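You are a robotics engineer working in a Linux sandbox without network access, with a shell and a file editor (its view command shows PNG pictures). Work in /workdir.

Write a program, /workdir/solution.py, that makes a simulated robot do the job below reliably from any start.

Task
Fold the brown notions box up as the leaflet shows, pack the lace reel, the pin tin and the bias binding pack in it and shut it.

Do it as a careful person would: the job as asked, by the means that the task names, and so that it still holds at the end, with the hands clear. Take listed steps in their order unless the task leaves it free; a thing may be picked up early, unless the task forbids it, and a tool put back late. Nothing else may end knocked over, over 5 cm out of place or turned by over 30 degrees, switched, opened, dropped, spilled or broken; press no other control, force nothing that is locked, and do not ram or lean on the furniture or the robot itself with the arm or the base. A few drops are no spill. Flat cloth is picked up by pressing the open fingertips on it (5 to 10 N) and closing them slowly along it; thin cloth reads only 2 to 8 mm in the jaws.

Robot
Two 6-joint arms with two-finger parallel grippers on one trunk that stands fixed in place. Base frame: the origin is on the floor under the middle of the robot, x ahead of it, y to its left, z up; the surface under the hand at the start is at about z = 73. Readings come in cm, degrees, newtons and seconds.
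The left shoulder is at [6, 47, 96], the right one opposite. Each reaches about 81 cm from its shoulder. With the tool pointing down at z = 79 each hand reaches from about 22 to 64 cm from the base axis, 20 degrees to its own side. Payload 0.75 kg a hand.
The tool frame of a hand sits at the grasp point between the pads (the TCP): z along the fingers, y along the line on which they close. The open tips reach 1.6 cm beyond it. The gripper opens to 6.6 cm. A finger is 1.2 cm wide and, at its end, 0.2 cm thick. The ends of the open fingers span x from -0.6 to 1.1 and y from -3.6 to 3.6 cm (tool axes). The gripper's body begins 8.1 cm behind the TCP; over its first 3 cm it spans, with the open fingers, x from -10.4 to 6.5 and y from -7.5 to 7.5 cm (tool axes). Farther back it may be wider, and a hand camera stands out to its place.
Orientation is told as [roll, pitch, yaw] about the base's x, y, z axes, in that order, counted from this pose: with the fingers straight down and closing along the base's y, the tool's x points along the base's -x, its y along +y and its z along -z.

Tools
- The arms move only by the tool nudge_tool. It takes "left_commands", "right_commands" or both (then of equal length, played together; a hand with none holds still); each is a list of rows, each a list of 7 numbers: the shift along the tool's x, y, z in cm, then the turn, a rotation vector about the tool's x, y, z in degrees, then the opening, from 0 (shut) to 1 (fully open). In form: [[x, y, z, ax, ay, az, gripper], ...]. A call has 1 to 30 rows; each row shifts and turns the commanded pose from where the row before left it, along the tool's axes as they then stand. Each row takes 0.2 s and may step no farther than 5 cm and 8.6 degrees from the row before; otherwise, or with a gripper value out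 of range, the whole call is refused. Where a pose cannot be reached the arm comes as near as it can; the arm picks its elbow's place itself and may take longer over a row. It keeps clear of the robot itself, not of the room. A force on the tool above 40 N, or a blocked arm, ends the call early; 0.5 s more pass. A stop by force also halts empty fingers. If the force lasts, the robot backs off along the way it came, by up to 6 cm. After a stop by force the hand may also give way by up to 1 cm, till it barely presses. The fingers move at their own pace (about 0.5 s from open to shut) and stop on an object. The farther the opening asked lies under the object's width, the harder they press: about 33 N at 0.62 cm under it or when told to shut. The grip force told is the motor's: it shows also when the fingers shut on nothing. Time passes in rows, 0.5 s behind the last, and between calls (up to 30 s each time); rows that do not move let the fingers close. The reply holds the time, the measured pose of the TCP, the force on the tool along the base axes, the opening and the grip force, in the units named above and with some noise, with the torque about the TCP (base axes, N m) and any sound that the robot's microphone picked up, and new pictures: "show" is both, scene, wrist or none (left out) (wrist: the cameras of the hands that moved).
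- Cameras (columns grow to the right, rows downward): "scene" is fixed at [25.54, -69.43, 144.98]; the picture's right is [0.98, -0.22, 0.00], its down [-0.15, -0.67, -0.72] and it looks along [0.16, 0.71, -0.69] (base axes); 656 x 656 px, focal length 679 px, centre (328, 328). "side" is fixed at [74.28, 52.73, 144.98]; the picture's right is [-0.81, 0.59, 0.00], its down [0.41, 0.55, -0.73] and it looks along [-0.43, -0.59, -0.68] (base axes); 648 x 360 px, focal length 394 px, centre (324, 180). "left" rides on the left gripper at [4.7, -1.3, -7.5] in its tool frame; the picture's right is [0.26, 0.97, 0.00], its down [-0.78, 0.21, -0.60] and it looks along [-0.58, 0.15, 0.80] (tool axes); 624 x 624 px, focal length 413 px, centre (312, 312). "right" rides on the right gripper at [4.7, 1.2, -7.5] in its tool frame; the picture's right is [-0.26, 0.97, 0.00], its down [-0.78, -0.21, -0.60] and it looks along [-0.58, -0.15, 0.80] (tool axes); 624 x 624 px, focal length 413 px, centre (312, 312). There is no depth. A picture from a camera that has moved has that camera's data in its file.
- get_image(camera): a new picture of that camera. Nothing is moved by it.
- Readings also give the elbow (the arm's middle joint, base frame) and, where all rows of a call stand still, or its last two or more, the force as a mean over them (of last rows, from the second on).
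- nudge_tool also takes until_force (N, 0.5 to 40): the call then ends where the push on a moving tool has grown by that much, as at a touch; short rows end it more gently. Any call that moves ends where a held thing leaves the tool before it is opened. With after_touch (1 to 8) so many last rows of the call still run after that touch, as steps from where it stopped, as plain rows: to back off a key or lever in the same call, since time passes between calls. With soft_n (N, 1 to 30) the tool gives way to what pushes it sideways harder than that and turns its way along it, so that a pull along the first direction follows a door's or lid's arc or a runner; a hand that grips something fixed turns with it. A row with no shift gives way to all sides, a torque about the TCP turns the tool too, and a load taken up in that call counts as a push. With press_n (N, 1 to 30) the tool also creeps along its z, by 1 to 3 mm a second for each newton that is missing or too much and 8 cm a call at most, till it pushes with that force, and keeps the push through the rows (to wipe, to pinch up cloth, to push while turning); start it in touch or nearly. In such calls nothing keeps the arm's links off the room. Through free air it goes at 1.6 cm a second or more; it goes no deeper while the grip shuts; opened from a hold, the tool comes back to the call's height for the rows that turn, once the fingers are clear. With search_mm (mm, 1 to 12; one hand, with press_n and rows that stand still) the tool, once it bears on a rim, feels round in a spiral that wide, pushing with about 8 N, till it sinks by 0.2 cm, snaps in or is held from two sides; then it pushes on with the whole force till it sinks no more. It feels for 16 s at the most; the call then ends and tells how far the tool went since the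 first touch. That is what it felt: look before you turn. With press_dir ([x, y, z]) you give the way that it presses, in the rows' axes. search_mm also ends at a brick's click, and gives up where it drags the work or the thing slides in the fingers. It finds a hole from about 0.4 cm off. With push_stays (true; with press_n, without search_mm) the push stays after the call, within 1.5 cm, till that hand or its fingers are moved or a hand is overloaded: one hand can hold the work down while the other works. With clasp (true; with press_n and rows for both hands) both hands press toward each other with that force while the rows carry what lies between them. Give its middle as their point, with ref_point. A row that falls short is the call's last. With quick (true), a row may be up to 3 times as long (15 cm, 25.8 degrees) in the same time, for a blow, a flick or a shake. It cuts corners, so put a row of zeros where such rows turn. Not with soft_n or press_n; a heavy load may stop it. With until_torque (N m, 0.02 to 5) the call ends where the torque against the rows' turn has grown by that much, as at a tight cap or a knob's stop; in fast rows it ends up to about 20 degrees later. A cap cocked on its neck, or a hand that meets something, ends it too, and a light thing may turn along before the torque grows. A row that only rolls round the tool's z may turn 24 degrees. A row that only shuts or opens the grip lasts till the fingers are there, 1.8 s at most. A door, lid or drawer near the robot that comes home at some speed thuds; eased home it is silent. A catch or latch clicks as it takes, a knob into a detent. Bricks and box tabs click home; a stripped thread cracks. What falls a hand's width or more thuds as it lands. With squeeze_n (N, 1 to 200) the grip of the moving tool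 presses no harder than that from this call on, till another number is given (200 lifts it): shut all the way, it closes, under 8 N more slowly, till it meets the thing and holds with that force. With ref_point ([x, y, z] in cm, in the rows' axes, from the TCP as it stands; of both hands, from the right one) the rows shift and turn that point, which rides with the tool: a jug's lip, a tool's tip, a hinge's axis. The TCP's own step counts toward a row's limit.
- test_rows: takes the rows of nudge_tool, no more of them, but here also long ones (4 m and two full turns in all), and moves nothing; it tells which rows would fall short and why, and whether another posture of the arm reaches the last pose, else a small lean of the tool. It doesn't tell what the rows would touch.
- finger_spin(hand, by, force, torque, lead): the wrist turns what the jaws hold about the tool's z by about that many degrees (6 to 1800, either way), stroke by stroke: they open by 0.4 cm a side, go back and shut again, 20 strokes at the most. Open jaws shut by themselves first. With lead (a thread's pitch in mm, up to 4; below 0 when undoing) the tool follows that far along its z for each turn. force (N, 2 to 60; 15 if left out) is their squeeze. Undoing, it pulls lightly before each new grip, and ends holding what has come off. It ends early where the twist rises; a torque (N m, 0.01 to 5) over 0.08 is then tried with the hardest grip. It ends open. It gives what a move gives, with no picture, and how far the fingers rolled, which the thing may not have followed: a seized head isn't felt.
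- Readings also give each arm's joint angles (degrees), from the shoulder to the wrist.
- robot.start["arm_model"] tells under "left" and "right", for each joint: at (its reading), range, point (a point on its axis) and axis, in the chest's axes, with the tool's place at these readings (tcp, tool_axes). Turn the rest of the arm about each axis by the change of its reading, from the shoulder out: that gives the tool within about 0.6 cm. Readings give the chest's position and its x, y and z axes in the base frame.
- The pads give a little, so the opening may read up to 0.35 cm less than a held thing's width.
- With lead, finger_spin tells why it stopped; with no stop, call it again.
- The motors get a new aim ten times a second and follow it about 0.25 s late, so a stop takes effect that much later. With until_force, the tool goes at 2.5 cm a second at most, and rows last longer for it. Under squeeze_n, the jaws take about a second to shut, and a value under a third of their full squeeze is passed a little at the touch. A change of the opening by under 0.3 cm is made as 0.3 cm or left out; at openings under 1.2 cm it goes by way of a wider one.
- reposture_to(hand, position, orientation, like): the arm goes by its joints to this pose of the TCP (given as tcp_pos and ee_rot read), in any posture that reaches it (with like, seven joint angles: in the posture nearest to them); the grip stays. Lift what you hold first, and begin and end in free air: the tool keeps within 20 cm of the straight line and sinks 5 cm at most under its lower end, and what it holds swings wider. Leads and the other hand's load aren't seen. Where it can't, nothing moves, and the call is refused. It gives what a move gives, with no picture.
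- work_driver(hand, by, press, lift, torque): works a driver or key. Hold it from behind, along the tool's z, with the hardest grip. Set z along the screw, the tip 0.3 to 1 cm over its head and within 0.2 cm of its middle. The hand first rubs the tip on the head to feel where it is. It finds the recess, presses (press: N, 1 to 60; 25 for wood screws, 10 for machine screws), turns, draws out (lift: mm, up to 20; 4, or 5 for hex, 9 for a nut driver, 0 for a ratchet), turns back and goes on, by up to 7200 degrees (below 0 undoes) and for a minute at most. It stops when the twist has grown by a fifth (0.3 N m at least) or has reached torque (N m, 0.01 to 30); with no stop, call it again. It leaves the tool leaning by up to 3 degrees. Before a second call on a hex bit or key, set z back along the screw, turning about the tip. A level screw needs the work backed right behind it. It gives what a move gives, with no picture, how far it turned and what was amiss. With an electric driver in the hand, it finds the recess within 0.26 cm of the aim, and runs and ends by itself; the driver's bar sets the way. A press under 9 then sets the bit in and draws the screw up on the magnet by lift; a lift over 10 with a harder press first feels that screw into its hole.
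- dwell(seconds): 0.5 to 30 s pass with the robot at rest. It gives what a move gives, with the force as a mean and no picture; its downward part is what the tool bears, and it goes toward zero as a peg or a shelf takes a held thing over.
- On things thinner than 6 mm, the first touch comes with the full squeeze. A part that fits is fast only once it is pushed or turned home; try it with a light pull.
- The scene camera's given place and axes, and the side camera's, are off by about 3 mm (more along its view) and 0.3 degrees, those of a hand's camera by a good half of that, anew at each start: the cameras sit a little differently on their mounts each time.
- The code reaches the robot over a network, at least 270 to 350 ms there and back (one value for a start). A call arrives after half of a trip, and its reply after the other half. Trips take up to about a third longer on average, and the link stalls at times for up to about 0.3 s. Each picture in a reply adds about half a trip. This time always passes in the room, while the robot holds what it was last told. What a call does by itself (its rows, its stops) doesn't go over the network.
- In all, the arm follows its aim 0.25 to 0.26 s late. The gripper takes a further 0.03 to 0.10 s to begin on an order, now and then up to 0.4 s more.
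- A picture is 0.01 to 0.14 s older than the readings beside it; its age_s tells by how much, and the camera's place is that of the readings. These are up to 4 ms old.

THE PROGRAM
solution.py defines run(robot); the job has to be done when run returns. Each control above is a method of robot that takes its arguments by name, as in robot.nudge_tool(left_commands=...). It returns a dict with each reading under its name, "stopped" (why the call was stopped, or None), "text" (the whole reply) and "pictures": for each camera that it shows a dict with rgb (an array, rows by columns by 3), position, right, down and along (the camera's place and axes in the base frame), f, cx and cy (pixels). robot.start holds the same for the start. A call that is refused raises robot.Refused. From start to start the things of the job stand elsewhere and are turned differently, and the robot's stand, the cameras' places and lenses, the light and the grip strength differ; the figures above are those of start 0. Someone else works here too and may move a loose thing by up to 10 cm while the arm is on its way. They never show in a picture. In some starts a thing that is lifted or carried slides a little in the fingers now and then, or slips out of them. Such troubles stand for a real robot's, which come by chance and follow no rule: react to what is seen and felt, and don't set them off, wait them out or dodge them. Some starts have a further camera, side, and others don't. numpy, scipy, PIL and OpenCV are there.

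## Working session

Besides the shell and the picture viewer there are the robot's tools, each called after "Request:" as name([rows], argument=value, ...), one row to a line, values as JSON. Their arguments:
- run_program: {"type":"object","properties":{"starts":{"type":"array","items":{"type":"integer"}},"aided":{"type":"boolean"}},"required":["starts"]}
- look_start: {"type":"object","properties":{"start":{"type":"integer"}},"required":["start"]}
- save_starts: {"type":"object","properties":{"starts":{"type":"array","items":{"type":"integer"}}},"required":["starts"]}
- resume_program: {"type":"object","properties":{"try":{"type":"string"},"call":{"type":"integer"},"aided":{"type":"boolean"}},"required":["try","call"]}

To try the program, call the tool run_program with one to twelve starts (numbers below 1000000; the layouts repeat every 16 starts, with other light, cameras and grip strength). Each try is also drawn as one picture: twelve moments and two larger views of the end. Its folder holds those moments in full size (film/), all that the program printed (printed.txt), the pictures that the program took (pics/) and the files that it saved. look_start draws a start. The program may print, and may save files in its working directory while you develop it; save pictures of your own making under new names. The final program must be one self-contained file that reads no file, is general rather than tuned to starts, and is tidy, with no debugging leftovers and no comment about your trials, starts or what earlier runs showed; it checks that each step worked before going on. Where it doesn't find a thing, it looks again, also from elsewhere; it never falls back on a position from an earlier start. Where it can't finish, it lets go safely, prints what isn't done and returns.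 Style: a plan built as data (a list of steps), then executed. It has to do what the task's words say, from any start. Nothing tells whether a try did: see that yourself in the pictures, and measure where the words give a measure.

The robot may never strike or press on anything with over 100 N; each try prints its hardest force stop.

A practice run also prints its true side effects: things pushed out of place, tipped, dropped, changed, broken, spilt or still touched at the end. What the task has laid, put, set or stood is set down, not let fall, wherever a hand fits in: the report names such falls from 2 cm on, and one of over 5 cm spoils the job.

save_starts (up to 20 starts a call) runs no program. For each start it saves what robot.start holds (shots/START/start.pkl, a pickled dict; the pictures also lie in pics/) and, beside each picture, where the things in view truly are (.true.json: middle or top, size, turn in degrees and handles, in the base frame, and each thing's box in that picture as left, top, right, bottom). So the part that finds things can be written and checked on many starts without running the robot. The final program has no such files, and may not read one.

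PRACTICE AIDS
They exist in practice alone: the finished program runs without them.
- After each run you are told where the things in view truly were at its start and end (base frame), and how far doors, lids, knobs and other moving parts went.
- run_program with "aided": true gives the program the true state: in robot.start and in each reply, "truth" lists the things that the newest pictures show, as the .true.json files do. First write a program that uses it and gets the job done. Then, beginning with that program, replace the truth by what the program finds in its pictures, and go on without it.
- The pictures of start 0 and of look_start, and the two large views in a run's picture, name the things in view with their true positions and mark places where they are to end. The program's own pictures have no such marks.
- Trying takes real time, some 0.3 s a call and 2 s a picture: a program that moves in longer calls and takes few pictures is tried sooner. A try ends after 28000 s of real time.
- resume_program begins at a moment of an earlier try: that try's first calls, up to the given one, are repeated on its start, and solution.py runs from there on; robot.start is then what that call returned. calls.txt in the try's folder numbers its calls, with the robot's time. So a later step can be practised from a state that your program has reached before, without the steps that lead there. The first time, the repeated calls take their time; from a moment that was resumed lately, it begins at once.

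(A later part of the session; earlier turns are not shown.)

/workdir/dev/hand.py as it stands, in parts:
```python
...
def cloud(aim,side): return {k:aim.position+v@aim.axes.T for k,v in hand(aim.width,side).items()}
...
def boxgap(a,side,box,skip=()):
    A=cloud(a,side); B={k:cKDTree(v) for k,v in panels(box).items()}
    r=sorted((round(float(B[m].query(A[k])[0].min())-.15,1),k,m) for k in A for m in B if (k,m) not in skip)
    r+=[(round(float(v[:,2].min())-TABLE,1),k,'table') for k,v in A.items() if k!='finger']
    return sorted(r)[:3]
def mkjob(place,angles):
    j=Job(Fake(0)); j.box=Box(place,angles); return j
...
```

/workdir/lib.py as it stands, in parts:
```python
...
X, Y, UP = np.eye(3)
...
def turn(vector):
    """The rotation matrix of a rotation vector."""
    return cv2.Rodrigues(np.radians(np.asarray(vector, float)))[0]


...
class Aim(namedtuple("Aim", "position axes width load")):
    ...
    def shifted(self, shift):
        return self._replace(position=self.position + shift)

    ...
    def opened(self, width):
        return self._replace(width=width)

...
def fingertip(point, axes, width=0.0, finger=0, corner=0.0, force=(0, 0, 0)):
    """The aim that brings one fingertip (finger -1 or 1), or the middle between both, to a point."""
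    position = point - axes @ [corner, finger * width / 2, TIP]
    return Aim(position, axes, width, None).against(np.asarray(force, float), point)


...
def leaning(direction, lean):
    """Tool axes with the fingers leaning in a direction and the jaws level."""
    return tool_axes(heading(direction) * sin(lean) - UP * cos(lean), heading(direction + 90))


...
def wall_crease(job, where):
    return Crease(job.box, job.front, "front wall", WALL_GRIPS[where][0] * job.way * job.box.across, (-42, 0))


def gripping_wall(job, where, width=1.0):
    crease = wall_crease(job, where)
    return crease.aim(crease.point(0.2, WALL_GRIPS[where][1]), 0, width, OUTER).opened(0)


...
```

```bash
cd /workdir; awk '$1>=242 && $1<=264' runs/108_start6/trace.txt | cut -c1-170; echo; awk '$1>=292 && $1<=323' runs/108_start11/trace.txt | cut -c1-170; ls runs/108_start6/pics | tail -5; ls runs/108_start6/film
```

```text
243 roll the inner l rows=17 pn= tip=[42.24 26.73 81.44] off=[-0.    0.1   0.09] rot=[ 0.4 -0.2 -0.3] F=[3. 0. 4.] w=6.55 g=0.0  
244 roll the inner l rows=7 pn= tip=[42.22 22.91 78.53] off=[-0.18  0.08  0.07] rot=[ 0.4  0.2 -0.1] F=[-7.  3.  5.] w=6.55 g=0.0  
245 roll the inner l rows=17 pn= tip=[42.5  16.85 78.25] off=[-0.18  0.06 -0.  ] rot=[-0.1  0.2  0. ] F=[-0.  2. -6.] w=4.79 g=0.5  
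246 roll the inner l rows=8 pn= tip=[42.76 16.45 78.05] off=[0.05 0.06 0.78] rot=[-0.4 -0.1 -0.5] F=[-14.  13.  19.] w=4.31 g=0.1  
247 roll the inner l rows=4 pn= tip=[42.42 15.9  78.55] off=[-0.29 -0.19  0.15] rot=[-0.3 -0.1 -0.5] F=[-0.  2. -6.] w=4.92 g=0.0  
248 roll the inner l rows=3 pn= tip=[42.53 15.47 78.6 ] off=[-0.19 -0.61  1.33] rot=[-0.8 -0.4 -0.2] F=[-5.  4. 25.] w=4.94 g=0.1  
249 roll the inner l rows=4 pn= tip=[42.38 15.89 79.08] off=[-0.33 -0.21  0.09] rot=[ 0.2  0.2 -0.3] F=[ 0.  0. -6.] w=4.92 g=0.1  
250 roll the inner l rows=4 pn= tip=[42.54 14.9  79.16] off=[-0.19 -1.15  1.59] rot=[-1.2 -0.8 -0.1] F=[-3.  0. 24.] w=5.22 g=0.1  
251 roll the inner l rows=5 pn= tip=[42.47 15.98 79.5 ] off=[-0.23 -0.11 -0.05] rot=[ 0.1  0.4 -0.5] F=[ 1.  1. -8.] w=5.24 g=1.1  
252 roll the inner l rows=4 pn= tip=[42.56 14.95 79.43] off=[-0.17 -1.16  1.45] rot=[-1.1 -0.8 -0.5] F=[-2.  1. 24.] w=5.24 g=1.2  
253 roll the inner l rows=5 pn= tip=[42.47 15.93 79.89] off=[-0.23 -0.21  0.08] rot=[ 0.2  0.2 -0.5] F=[-0.  1. -7.] w=5.24 g=0.7  
254 roll the inner l rows=4 pn= tip=[42.57 15.34 79.56] off=[-0.14 -0.87  1.25] rot=[-1.2 -0.7 -0.7] F=[-3.  2. 21.] w=5.49 g=0.0  
255 roll the inner l rows=4 pn= tip=[42.54 16.01 79.95] off=[-0.16 -0.23  0.01] rot=[ 0.1  0.1 -0.2] F=[ 7. -2. -6.] w=5.57 g=0.7  
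256 roll the inner l rows=4 pn= tip=[42.53 15.48 79.68] off=[-0.18 -0.85  1.14] rot=[-0.9 -0.7 -0.7] F=[-3.  2. 20.] w=5.57 g=0.3  
257 roll the inner l rows=4 pn= tip=[42.51 16.17 80.14] off=[-0.19 -0.17  0.07] rot=[-0.  -0.  -0.2] F=[ 8. -3. -8.] w=5.57 g=0.5  
258 roll the inner l rows=4 pn= tip=[42.42 16.35 78.6 ] off=[-0.27 -0.11 -0.1 ] rot=[ 0.2  0.2 -0.4] F=[ 1. -0.  5.] w=5.89 g=0.4  
259 roll the inner l rows=2 pn= tip=[42.41 16.38 78.94] off=[-0.28 -0.08 -0.05] rot=[ 0.3  0.3 -0.3] F=[ 6. -1. -8.] w=5.87 g=0.8  
260 roll the inner l rows=3 pn= tip=[42.41 16.28 78.32] off=[-0.29 -0.03 -0.13] rot=[ 0.2  0.2 -0.1] F=[ 0.  1. -5.] w=5.59 g=0.7  
261 roll the inner l rows=2 pn= tip=[42.33 16.16 78.62] off=[-0.37 -0.15 -0.1 ] rot=[ 0.2  0.3 -0.3] F=[-0.  3. -6.] w=5.62 g=1.4  
262 roll the inner l rows=3 pn= tip=[42.33 16.01 78.18] off=[-0.38 -0.19  0.  ] rot=[0.  0.2 0.1] F=[-3.  2.  1.] w=5.6 g=0.6  
263 roll the inner l rows=2 pn= tip=[42.32 15.88 78.6 ] off=[-0.38 -0.31  0.01] rot=[-0.   0.2 -0.4] F=[ 2.  0. -7.] w=5.6 g=1.4  
264 roll the inner l rows=8 pn= tip=[42.63 17.86 81.07] off=[-0.01  0.04 -0.03] rot=[-0.1 -0.2 -0.3] F=[ 9. -4. -6.] w=6.59 g=0.0  

293 roll the inner r rows=13 pn= tip=[ 41.34 -28.98  81.64] off=[-0.06 -0.09  0.  ] rot=[-0.4 -0.1  0.1] F=[1. 0. 4.] w=6.6 g=0.0  
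294 roll the inner r rows=7 pn= tip=[ 41.58 -25.44  78.41] off=[-0.07 -0.02 -0.01] rot=[-0.3 -0.2  0.1] F=[-5. -2.  3.] w=6.6 g=0.2  
295 roll the inner r rows=17 pn= tip=[ 41.95 -19.45  78.13] off=[-0.13  0.05 -0.05] rot=[-0.   0.3 -0.3] F=[ 0. -4. -4.] w=4.85 g=1.7  
296 roll the inner r rows=7 pn= tip=[ 42.17 -19.11  77.92] off=[0.07 0.02 0.64] rot=[ 0.5 -0.   0.4] F=[-11. -10.  18.] w=4.3 g=0.2  
297 roll the inner r rows=3 pn= tip=[ 42.07 -18.64  78.36] off=[-0.07  0.21  0.1 ] rot=[ 0.2 -0.1 -0. ] F=[ 1. -2. -5.] w=4.93 g=0.8  
298 roll the inner r rows=3 pn= tip=[ 42.1  -18.58  77.54] off=[-0.03  0.27  0.33] rot=[ 0.3 -0.2  0.7] F=[-3. -4. 12.] w=4.91 g=0.1  
299 roll the inner r rows=3 pn= tip=[ 42.07 -18.56  78.01] off=[-0.07  0.3   0.08] rot=[-0.1 -0.1 -0.1] F=[ 1. -1. -6.] w=4.94 g=1.0  
300 roll the inner r rows=3 pn= tip=[ 42.04 -18.73  77.1 ] off=[-0.09  0.14  0.04] rot=[ 0.2 -0.   0.2] F=[-6. -5.  6.] w=4.9 g=0.1  
301 roll the inner r rows=2 pn= tip=[ 41.94 -18.56  77.66] off=[-0.18  0.31  0.15] rot=[ 0.1 -0.1  0.3] F=[ 4.  1. -4.] w=4.77 g=2.8  
302 roll the inner r rows=3 pn= tip=[ 42.07 -18.85  76.89] off=[-0.06  0.11  0.09] rot=[ 0.1 -0.1  0.2] F=[-7. -7.  6.] w=4.49 g=0.7  
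303 roll the inner r rows=2 pn= tip=[ 42.06 -18.7   77.41] off=[-0.07  0.26  0.12] rot=[ 0.2 -0.   0.2] F=[ 2.  0. -6.] w=4.54 g=2.4  
304 roll the inner r rows=3 pn= tip=[ 42.07 -18.96  76.59] off=[-0.04  0.09  0.11] rot=[0.1 0.2 0.1] F=[-6. -6.  6.] w=4.26 g=1.1  
305 roll the inner r rows=7 pn= tip=[ 42.18 -19.82  75.39] off=[0.12 0.18 0.44] rot=[ 0.4 -0.4  0.3] F=[ 0. -2.  9.] w=2.46 g=3.7  
306 roll the inner r rows=10 pn= tip=[ 42.1  -20.56  74.81] off=[ 0.11  0.28 -0.04] rot=[ 0.2 -0.1  0.3] F=[7. 5. 4.] w=0.83 g=25.6  
307 lock the tabs l rows=8 pn= tip=[39.33 12.44 83.61] off=[ 0.07 -0.11  0.6 ] rot=[-0.6 -0.3 -0.2] F=[-1. -0. -8.] w=6.6 g=0.0  
308 lock the tabs l rows=0 pn= tip=[39.25 12.53 83.06] off=[ 0.   -0.04  0.06] rot=[-0.2  0.  -0.2] F=[ 2. -2.  4.] w=6.6 g=0.1  
309 lock the tabs r rows=10 pn= tip=[ 43.48 -13.28  74.86] off=[-0.01 -0.18  0.01] rot=[-0.2  0.4 -0.3] F=[-8. -7. 10.] w=0.83 g=25.4  
310 lock the tabs l rows=23 pn= tip=[31.54 -9.07 82.42] off=[-0.05  0.08 -0.  ] rot=[0.1 0.1 0.2] F=[0. 3. 4.] w=6.6 g=0.1  
312 lock the tabs l rows=3 pn= tip=[ 31.58 -13.24  80.37] off=[-0.09  0.13 -0.05] rot=[0.2 0.2 0.1] F=[-5. 13.  2.] w=0.0 g=20.5  
313 lock the tabs l rows=3 pn= tip=[ 31.6  -13.32  78.76] off=[-0.07  0.05 -0.06] rot=[0.3 0.3 0.2] F=[-2.  7.  3.] w=0.0 g=19.8  
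314 lock the tabs r rows=4 pn= tip=[ 43.51 -13.24  74.85] off=[ 0.02 -0.13  0.  ] rot=[-0.2  0.4 -0.2] F=[-1. -2. 11.] w=0.86 g=11.4  
315 lock the tabs l rows=4 pn= tip=[ 31.57 -13.54  78.16] off=[-0.09 -0.15 -0.16] rot=[-0.2 -0.1 -0.3] F=[-2.  4. 15.] w=0.0 g=19.9  
316 lock the tabs l rows=4 pn= tip=[ 31.59 -13.56  78.08] off=[-0.08 -0.17 -0.25] rot=[-0.3 -0.1 -0.1] F=[-2.  3. 23.] w=0.0 g=21.2  
317 lock the tabs l rows=4 pn= tip=[ 31.61 -13.57  78.07] off=[-0.05 -0.18 -0.25] rot=[-0.1 -0.1 -0.4] F=[-4. 10. 30.] w=0.0 g=21.0  
318 lock the tabs r rows=7 pn= tip=[ 43.49 -13.29  73.2 ] off=[ 0.   -0.19 -0.65] rot=[-0.3  0.3 -0.4] F=[-1. -2. 17.] w=0.9 g=10.2  
319 lock the tabs l rows=10 pn= tip=[ 31.36 -11.62  78.45] off=[-0.3  -6.28 -3.94] rot=[1.7 0.8 0.2] F=[-4. 13.  2.] w=0.0 g=22.0 stopped in row 9 (left hand): the force 
320 lock the tabs r rows=2 pn= tip=[ 43.19 -12.79  73.29] off=[-0.3   0.31 -0.56] rot=[ 0.   0.3 -0.7] F=[1. 3. 8.] w=1.01 g=9.4  
321 lock the tabs l rows=3 pn= tip=[30.99 -9.79 78.68] off=[ 0.75  0.4  -2.16] rot=[1.9 0.3 0.4] F=[-0.  2. -0.] w=0.0 g=21.9 stopped in row 3 (left hand): the force  
322 lock the tabs r rows=2 pn= tip=[ 42.57 -12.03  73.38] off=[-0.92  1.07 -0.47] rot=[ 0.3  0.4 -0.3] F=[-5. -0.  8.] w=1.16 g=10.6  
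323 lock the tabs l rows=6 pn= tip=[31.17 -9.27 79.41] off=[  0.2    0.45 -12.55] rot=[ 2.9  0.8 -0. ] F=[ 1. -3.  1.] w=0.0 g=20.1 stopped in row 5 (left hand): the forc
268_left.png
277_left.json
277_left.png
285_left.json
285_left.png
00_0s.png
01_31s.png
02_59s.png
03_91s.png
04_119s.png
05_168s.png
06_209s.png
07_301s.png
08_379s.png
09_530s.png
10_622s.png
11_692s.png
```

```bash
cd /workdir; ls runs/108_start11/film runs/108_start11/; awk '$1>=323 && $1<=362' runs/108_start11/trace.txt | cut -c1-150; cat sheet.py
```

```text
runs/108_start11/:
calls.txt
film
film.png
log.pkl
pics
printed.txt
solution.py
states.pkl
trace.txt

runs/108_start11/film:
00_0s.png
01_35s.png
02_59s.png
03_90s.png
04_131s.png
05_185s.png
06_232s.png
07_329s.png
08_455s.png
09_594s.png
10_660s.png
11_724s.png
323 lock the tabs l rows=6 pn= tip=[31.17 -9.27 79.41] off=[  0.2    0.45 -12.55] rot=[ 2.9  0.8 -0. ] F=[ 1. -3.  1.] w=0.0 g=20.1 stopped in row 5 (
324 lock the tabs r rows=8 pn= tip=[ 43.56 -12.33  75.84] off=[0.04 0.74 0.99] rot=[ 0.9 -0.7  0.3] F=[ 2.  2. -2.] w=0.88 g=9.0  
325 lock the tabs r rows=2 pn= tip=[ 43.56 -12.34  75.84] off=[0.04 0.74 0.99] rot=[ 0.9 -0.7  0.3] F=[ 2.  2. -1.] w=0.88 g=9.1  
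326 lock the tabs l rows=3 pn= tip=[31.17 -9.38 83.58] off=[-0.01 -0.08  0.57] rot=[-0.8 -0.3 -0.4] F=[ 1. -1. -7.] w=0.0 g=20.1  
327 lock the tabs l rows=0 pn= tip=[31.18 -9.1  82.9 ] off=[ 0.01  0.16 -0.09] rot=[0.3 0.2 0.4] F=[-4. 11.  0.] w=0.0 g=19.9  
328 lock the tabs l rows=4 pn= tip=[31.5  -8.21 82.24] off=[-0.14  0.02 -0.18] rot=[-0.   0.1  0.3] F=[ 1. -4.  3.] w=6.57 g=0.1  
332 lock the tabs l rows=4 pn= tip=[ 32.16 -12.89  80.23] off=[-0.17  0.25 -0.18] rot=[0.3 0.3 0. ] F=[-5. 14.  2.] w=0.0 g=20.8  
333 lock the tabs l rows=3 pn= tip=[ 32.08 -13.14  78.91] off=[-0.25  0.02  0.09] rot=[-0.1  0.2 -0.3] F=[-3.  7.  4.] w=0.0 g=21.4  
334 lock the tabs l rows=2 pn= tip=[ 32.13 -13.24  78.81] off=[-0.39 -0.07 -0.02] rot=[-0.1  0.2 -0.4] F=[-4. 11.  3.] w=0.0 g=21.1  
335 lock the tabs l rows=2 pn= tip=[ 32.47 -13.18  78.9 ] off=[-0.21 -0.08  0.07] rot=[-0.   0.3 -0.2] F=[-5. 13.  3.] w=0.0 g=20.9  
336 lock the tabs l rows=2 pn= tip=[ 32.47 -13.13  78.8 ] off=[-0.1  -0.05 -0.02] rot=[-0.   0.2 -0.2] F=[  5. -12.  -2.] w=0.0 g=21.5  
337 lock the tabs r rows=4 pn= tip=[ 43.61 -12.45  75.96] off=[0.09 0.62 1.11] rot=[ 0.9 -0.7 -0.1] F=[ 3.  4. -1.] w=0.88 g=8.7  
338 lock the tabs l rows=4 pn= tip=[ 32.46 -13.34  78.54] off=[-0.   -0.23  0.21] rot=[-0.6 -0.1 -0.2] F=[-4. 10. 18.] w=0.0 g=21.4  
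339 lock the tabs l rows=4 pn= tip=[ 32.47 -13.37  78.54] off=[ 0.01 -0.26  0.21] rot=[-0.4 -0.4 -0.6] F=[-4.  9. 25.] w=0.0 g=21.6  
340 lock the tabs l rows=4 pn= tip=[ 32.49 -13.37  78.5 ] off=[ 0.03 -0.26  0.16] rot=[-0.5 -0.3 -0.3] F=[-3. 10. 32.] w=0.0 g=21.7  
341 lock the tabs r rows=7 pn= tip=[ 43.34 -12.96  73.37] off=[-0.15  0.14 -0.48] rot=[-0.   0.3 -0.7] F=[-3. -3.  7.] w=0.91 g=9.9  
342 lock the tabs l rows=10 pn= tip=[32.21 -5.18 82.26] off=[-0.12 -0.03 -0.16] rot=[0.1 0.2 0.1] F=[  5. -13.  -6.] w=0.0 g=21.5  
343 lock the tabs r rows=3 pn= tip=[ 43.43 -12.76  75.14] off=[-0.07  0.33  0.29] rot=[ 0.3 -0.   0.2] F=[ 6.  5. -6.] w=0.85 g=27.6  
344 lock the tabs r rows=5 pn= tip=[ 43.62 -12.58  75.79] off=[0.1  0.49 0.94] rot=[ 0.8 -0.5  0.2] F=[ 3.  2. -2.] w=0.85 g=27.2  
345 lock the tabs l rows=2 pn= tip=[32.18 -5.06 82.73] off=[-0.15  0.08 -0.26] rot=[ 0.3  0.3 -0.2] F=[ 2. -3. -7.] w=0.0 g=20.9  
346 lock the tabs l rows=3 pn= tip=[31.46 -8.23 82.16] off=[-0.23  0.24 -0.26] rot=[0.3 0.5 0.3] F=[-3. 10.  3.] w=6.57 g=0.0  
350 lock the tabs l rows=4 pn= tip=[ 32.38 -13.05  80.31] off=[-0.02  0.18 -0.11] rot=[0.3 0.2 0.3] F=[-5. 13.  3.] w=0.0 g=21.1  
351 lock the tabs l rows=3 pn= tip=[ 32.13 -13.44  79.07] off=[-0.27 -0.19  0.24] rot=[-0.4 -0.1 -0.2] F=[-2.  5.  5.] w=0.0 g=21.0  
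352 lock the tabs l rows=2 pn= tip=[ 32.11 -13.44  79.02] off=[-0.48 -0.34  0.19] rot=[-0.3  0.1 -0.6] F=[ 0. -5.  1.] w=0.0 g=20.9  
353 lock the tabs l rows=2 pn= tip=[ 32.24 -13.37  79.05] off=[-0.57 -0.42  0.22] rot=[-0.5  0.1 -0.6] F=[  4. -16.  -5.] w=0.0 g=21.1  
354 lock the tabs l rows=2 pn= tip=[ 32.26 -13.23  79.05] off=[-0.67 -0.37  0.22] rot=[-0.5  0.1 -0.6] F=[  4. -17.  -4.] w=0.0 g=21.1  
355 lock the tabs r rows=4 pn= tip=[ 43.72 -12.62  75.91] off=[0.2  0.46 1.06] rot=[ 0.8 -0.6 -0.2] F=[-1. -3. -3.] w=0.88 g=11.4  
356 lock the tabs l rows=4 pn= tip=[ 32.36 -13.27  78.47] off=[-0.67 -0.4   0.14] rot=[-0.3 -0.1 -0.8] F=[-3.  4. 16.] w=0.0 g=20.9  
357 lock the tabs l rows=4 pn= tip=[ 32.39 -13.33  78.48] off=[-0.64 -0.45  0.15] rot=[-0.4 -0.2 -0.9] F=[-4.  9. 24.] w=0.0 g=21.2  
358 lock the tabs l rows=4 pn= tip=[ 32.41 -13.34  78.44] off=[-0.63 -0.46  0.11] rot=[-0.5 -0.2 -0.6] F=[-5. 10. 31.] w=0.0 g=21.4  
359 lock the tabs r rows=7 pn= tip=[ 43.56 -13.1   73.42] off=[ 0.06  0.   -0.43] rot=[ 0.   0.2 -1.1] F=[-4. -5.  9.] w=0.92 g=10.6  
360 lock the tabs l rows=10 pn= tip=[32.33 -5.31 82.46] off=[-0.07 -0.07  0.03] rot=[-0.3  0.1  0.2] F=[  4. -12.  -5.] w=0.0 g=21.2  
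361 lock the tabs r rows=3 pn= tip=[ 43.57 -12.79  75.18] off=[0.07 0.3  0.33] rot=[ 0.4 -0.1 -0.2] F=[ 6.  4. -6.] w=0.85 g=26.9  
362 lock the tabs l rows=3 pn= tip=[31.21 -3.8  84.83] off=[-0.05 -0.02  0.04] rot=[0.1 0.1 0.1] F=[  3. -10.  -6.] w=0.0 g=21.0  
import sys,glob,cv2,numpy as np
from PIL import Image
# sheet.py run pattern cols size [from to]
run,pat,cols,sz=sys.argv[1],sys.argv[2],int(sys.argv[3]),int(sys.argv[4])
d=glob.glob(f'/workdir/runs/{int(run):03d}_*')[0] if run.isdigit() else run
fs=sorted(f for p in pat.split(',') for f in glob.glob(f'{d}/pics/*{p}*.png'))
if len(sys.argv)>5: fs=[f for f in fs if int(sys.argv[5])<=int(f.split('/')[-1].split('_')[0])<=int(sys.argv[6])]
ims=[]
for f in fs:
    a=np.array(Image.open(f).convert('RGB')); k=sz/max(a.shape[:2]); a=cv2.resize(a,None,fx=k,fy=k,interpolation=cv2.INTER_AREA)
    o=np.zeros((sz,sz,3),np.uint8); o[:a.shape[0],:a.shape[1]]=a[:sz,:sz]; cv2.putText(o,f.split('/')[-1][:-4],(3,14),0,.5,(255,255,0),1); ims.append(o)
while len(ims)%cols: ims.append(ims[0]*0)
Image.fromarray(np.vstack([np.hstack(ims[i:i+cols]) for i in range(0,len(ims),cols)])).save('/workdir/tmp/s.png')
```

```bash
cd /workdir; python3 - <<'P'
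from PIL import Image
a=Image.open('runs/108_start11/film/10_660s.png'); print(a.size)
import glob
print(sorted(glob.glob('runs/108_start11/pics/3*png')))
P
python3 sheet.py runs/108_start11 left 2 600 300 335; cp runs/108_start11/film/10_660s.png tmp/f.png
```

```text
(640, 400)
['runs/108_start11/pics/309_right.png', 'runs/108_start11/pics/321_right.png', 'runs/108_start11/pics/330_right.png', 'runs/108_start11/pics/337_right.png', 'runs/108_start11/pics/358_left.png', 'runs/108_start11/pics/377_left.png', 'runs/108_start11/pics/378_scene.png', 'runs/108_start11/pics/379_side.png', 'runs/108_start11/pics/395_left.png', 'runs/108_start11/pics/396_scene.png', 'runs/108_start11/pics/397_side.png']Traceback (most recent call last):
  File "/workdir/sheet.py", line 13, in <module>
    Image.fromarray(np.vstack([np.hstack(ims[i:i+cols]) for i in range(0,len(ims),cols)])).save('/workdir/tmp/s.png')
                    ~~~~~~~~~^^^^^^^^^^^^^^^^^^^^^^^^^^^^^^^^^^^^^^^^^^^^^^^^^^^^^^^^^^^^
    return _nx.concatenate(arrs, 0, dtype=dtype, casting=casting)
           ~~~~~~~~~~~~~~~^^^^^^^^^^^^^^^^^^^^^^^^^^^^^^^^^^^^^^^
ValueError: need at least one array to concatenate
```

View /workdir/tmp/f.png

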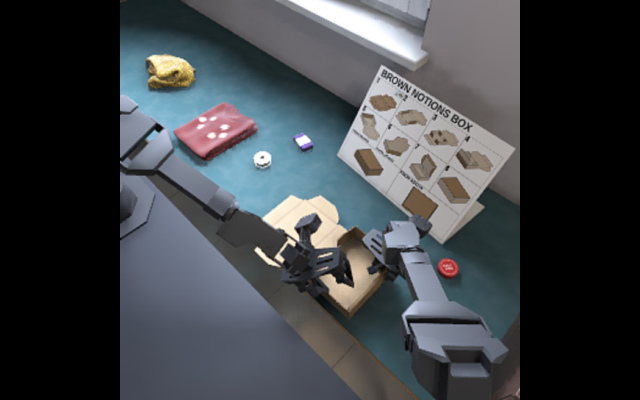

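View /workdir/tmp/s.png

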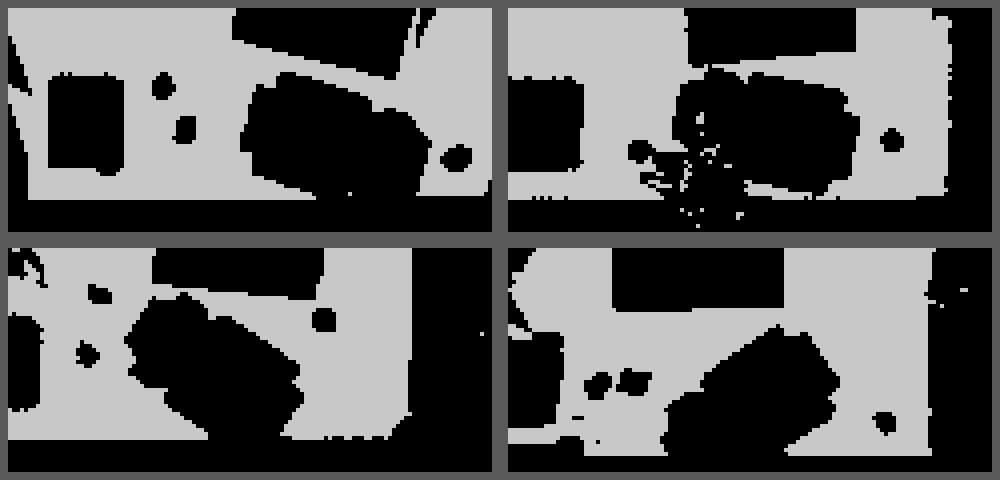

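```bash
cd /workdir; cat > tmp/t.py <<'P'
from dev.hand import *
import lib
j=mkjob((38,-6.5,0),FRONT); 
R=gripping_wall(j,'far end'); print(wall_crease(j,'far end').lean,R.position)
arm=j.back
axes = leaning(-52 * arm.side, 38) @ turn(-90 * arm.side * UP)
def pressing(height, force=0.0):
    point = j.box.point("floor", -6.5 * j.way, -6.35, 5.15 + height)
    return fingertip(point, axes, 0.4, -np.sign(axes[2, 1]), force=force * UP).opened(0)
print(axes)
for dz in (0,-1.65):
  for h in (4,2,0,-.2):
    a=pressing(h); print(dz,h,gap(a,1,R.shifted(dz*UP).opened(.9),-1),boxgap(a,1,j.box)[:2])
for k,v in cloud(pressing(0),1).items(): print('L',k,v.min(0),v.max(0))
for k,v in cloud(R,-1).items(): print('R',k,v.min(0),v.max(0))
P
python3 -m tmp.t; sed -n 330,345p runs/108_start11/calls.txt | cut -c1-150
```

```text
0 [ 43.5 -13.1  76.5]
[[-0.8 -0.5  0.4]
 [-0.6  0.6 -0.5]
 [-0.  -0.6 -0.8]]
0 4 (4.4, 'finger', 'cube') [(4.0, 'finger', 'inner wall'), (4.0, 'finger', 'wall top')]
0 2 (4.2, 'finger', 'cube') [(2.0, 'finger', 'inner wall'), (2.0, 'finger', 'wall top')]
0 0 (4.2, 'finger', 'cube') [(0.1, 'finger', 'inner wall'), (0.1, 'finger', 'wall top')]
0 -0.2 (4.2, 'finger', 'cube') [(-0.0, 'finger', 'inner wall'), (-0.0, 'finger', 'wall top')]
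-1.65 4 (4.6, 'finger', 'cube') [(4.0, 'finger', 'inner wall'), (4.0, 'finger', 'wall top')]
-1.65 2 (4.4, 'finger', 'cube') [(2.0, 'finger', 'inner wall'), (2.0, 'finger', 'wall top')]
-1.65 0 (4.2, 'finger', 'cube') [(0.1, 'finger', 'inner wall'), (0.1, 'finger', 'wall top')]
-1.65 -0.2 (4.2, 'finger', 'cube') [(-0.0, 'finger', 'inner wall'), (-0.0, 'finger', 'wall top')]
L finger [ 24.6 -13.5  78.3] [32.7 -5.2 87.2]
L plate [ 21.  -15.1  81. ] [34.2 -0.6 92.5]
L cube [ 22.1 -14.3  85.5] [27.1 -9.3 88.9]
L d405 [26.9 -6.5 85.9] [37.6  3.3 92.3]
L wrist [ 18.4 -11.2  85.8] [31.2  2.6 99.3]
R finger [ 40.7 -15.9  74.9] [ 46.3 -10.3  83.9]
R plate [ 40.5 -20.8  84.2] [46.5 -5.4 86.7]
R cube [ 36.9 -13.1  83.9] [ 40.5 -10.5  86.2]
R d405 [ 46.5 -15.4  86.2] [ 55.2 -10.8  90.9]
R wrist [ 40.3 -16.3  86.7] [46.7 -9.9 98.8]
330 661.1 s get_image
331 661.6 s get_image
332 664.2 s nudge_tool
333 665.6 s nudge_tool
334 666.8 s nudge_tool
335 668.0 s nudge_tool
336 669.3 s nudge_tool
337 670.9 s nudge_tool
338 672.5 s nudge_tool
339 674.3 s nudge_tool
340 675.9 s nudge_tool
341 678.1 s nudge_tool
342 681.1 s nudge_tool
343 682.5 s nudge_tool
344 684.3 s nudge_tool
345 685.5 s nudge_tool
```

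```bash
cd /workdir; cat > solution.py <<'P'
def run(robot):
    for c in ('left','right','scene','side'):
        r=robot.get_image(camera=c)
    t=r['truth']; t=t.get('things',t) if isinstance(t,dict) else t
    for x in t:
        if 'box' in x['name']: print({k:v for k,v in x.items() if k in('name','now','centre','yaw','tilt')})
    print(r['text'][:900])
P
```

```text
(no output)
```

Request:
resume_program(try="108_start11", call=321, aided=true)

```text
start 11: the program ran to its end; ended at 652 s after 4 calls; force stops 2, the hardest at 40 N; side effects: notions box is still touched; notions box front is still touched; notions box roll is still touched; notions box inner is still touched; picture: runs/109_start11/film.png
truly, at the start (base frame, cm): brown notions box middle [41.5, 4.6, 73.1], turned -34.0 degrees; lace reel middle [48.5, 40.4, 73.9], turned -113.0 degrees; brown notions box inside top [41.6, 4.7, 73.3], turned -34.0 degrees; pin tin middle [56.6, -18.8, 73.9], turned -37.0 degrees; bias binding pack middle [62.7, 37.3, 73.8], turned -102.0 degrees; brown notions box left lid wing middle [43.5, 25.5, 73.1], turned to 0.0 degrees (shut 90.0, open 0.0); brown notions box left back ear middle [37.5, 18.5, 73.1], turned to 0.0 degrees (shut 90.0, open 0.0); brown notions box lid middle [51.7, 19.6, 73.1], turned to -0.0 degrees (shut 90.0, open 0.0); brown notions box back wall middle [46.7, 12.3, 73.1], turned to -0.0 degrees (shut 90.0, open 0.0); brown notions box front wall middle [36.3, -3.1, 73.1], turned to -0.0 degrees (shut 90.0, open 0.0); brown notions box wall top middle [34.8, -5.4, 73.1], turned to -0.0 degrees (shut 90.0, open 0.0); brown notions box inner wall middle [33.3, -7.7, 73.1], turned to 0.0 degrees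 (shut 90.0, open 0.0); brown notions box lid flap middle [56.3, 26.6, 73.1], turned to 0.0 degrees (shut 90.0, open 0.0); brown notions box left side middle [32.3, 10.8, 73.1], turned to 0.0 degrees (shut 90.0, open 0.0); brown notions box left front ear middle [27.1, 2.9, 73.1], turned to -0.0 degrees (shut 90.0, open 0.0); brown notions box right front ear middle [45.4, -9.5, 73.1], turned to -0.0 degrees (shut 90.0, open 0.0)
truly, at the end (base frame, cm): brown notions box middle [38.9, -4.2, 73.5], turned -13.0 degrees; lace reel middle [48.5, 40.4, 73.9], turned -113.0 degrees; brown notions box inside top [38.9, -4.0, 73.6], turned -13.0 degrees; pin tin middle [57.0, -21.5, 73.9], turned -40.0 degrees; bias binding pack middle [62.7, 37.0, 73.8], turned -105.0 degrees; brown notions box left front ear middle [31.8, -9.3, 76.2], turned to 89.6 degrees (shut 90.0, open 0.0); brown notions box front wall middle [37.3, -10.9, 75.9], turned to 90.0 degrees (shut 90.0, open 0.0); brown notions box inner wall middle [37.5, -10.3, 76.2], turned to 111.2 degrees (shut 90.0, open 0.0); brown notions box wall top middle [37.5, -10.6, 78.4], turned to 68.8 degrees (shut 90.0, open 0.0); brown notions box right side middle [47.4, -6.2, 75.6], turned to 88.3 degrees (shut 90.0, open 0.0); brown notions box left side middle [30.5, -2.2, 76.2], turned to 88.3 degrees (shut 90.0, open 0.0); brown notions box right back ear middle [46.5, 1.2, 75.7], turned to 80.7 degrees (shut 90.0, open 0.0); brown notions box left back ear middle [34.7, 3.9, 76.2], turned to 82.5 degrees (shut 90.0, open 0.0); brown notions box back wall middle [41.0, 4.9, 73.5], turned to 0.6 degrees (shut 90.0, open 0.0); brown notions box lid middle [43.0, 13.4, 73.6], turned to 0.1 degrees (shut 90.0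, open 0.0); brown notions box right lid wing middle [52.8, 11.4, 73.2], turned to 0.5 degrees (shut 90.0, open 0.0)
truly, parts that move: brown notions box left lid wing turns from 90 (shut) to 0 (open) degrees: 0 at the start, 0 to 0.2 on the way, 0.2 at the end; brown notions box left back ear turns from 90 (shut) to 0 (open) degrees: 0 at the start, -16.6 to 154.8 on the way, 82.5 at the end; brown notions box lid turns from 90 (shut) to 0 (open) degrees: -0 at the start, -0.2 to 0.4 on the way, 0.1 at the end; brown notions box back wall turns from 90 (shut) to 0 (open) degrees: -0 at the start, -2.3 to 0.7 on the way, 0.6 at the end; brown notions box front wall turns from 90 (shut) to 0 (open) degrees: -0 at the start, -0.1 to 93.6 on the way, 90 at the end; brown notions box wall top turns from 90 (shut) to 0 (open) degrees: -0 at the start, -0 to 74 on the way, 68.8 at the end; brown notions box inner wall turns from 90 (shut) to 0 (open) degrees: 0 at the start, -0.1 to 111.2 on the way, 111.2 at the end; brown notions box lid flap turns from 90 (shut) to 0 (open) degrees: 0 at the start, 0 to 2.1 on the way, 1.4 at the end
{'name': 'brown notions box', 'centre': [38.9, -4.2, 73.5], 'yaw': -13.0, 'tilt': 2}
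{'name': 'brown notions box inside', 'yaw': -13.0}
{'name': 'brown notions box left front ear', 'centre': [31.8, -9.3, 76.2], 'now': 89.6}
{'name': 'brown notions box front wall', 'centre': [37.3, -10.9, 75.9], 'now': 90.0}
{'name': 'brown notions box inner wall', 'centre': [37.5, -10.3, 76.2], 'now': 111.2}
{'name': 'brown notions box wall top', 'centre': [37.5, -10.6, 78.4], 'now': 68.8}
{'name': 'brown notions box right side', 'centre': [47.4, -6.2, 75.6], 'now': 88.3}
{'name': 'brown notions box left side', 'centre': [30.5, -2.2, 76.2], 'now': 88.3}
{'name': 'brown notions box right back ear', 'centre': [46.5, 1.2, 75.7], 'now': 80.7}
{'name': 'brown notions box left back ear', 'centre': [34.7, 3.9, 76.2], 'now': 82.5}
{'name': 'brown notions box back wall', 'centre': [41.0, 4.9, 73.5], 'now': 0.5}
{'name': 'brown notions box lid', 'centre': [43.0, 13.4, 73.6], 'now': 0.1}
{'name': 'brown notions box right lid wing', 'centre': [52.8, 11.4, 73.2], 'now': 0.5}
taken
```

```bash
cd /workdir; ls runs/109_start11/pics | tail -12; python3 - <<'P'
from PIL import Image
import glob
f=sorted(glob.glob('runs/109_start11/pics/*.png'))[-4:]
I=[Image.open(x).convert('RGB') for x in f]
o=Image.new('RGB',(1280,1000))
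for i,im in enumerate(I): o.paste(im,((i%2)*640,(i//2)*630 if i<2 else 630)) if i!=2 else o.paste(im.crop((150,250,500,520)).resize((480,370)),(0,630))
o.save('tmp/s.png')
P
```

```text
371_left.json
371_left.png
372_right.json
372_right.png
373_scene.json
373_scene.png
374_side.json
374_side.png
```

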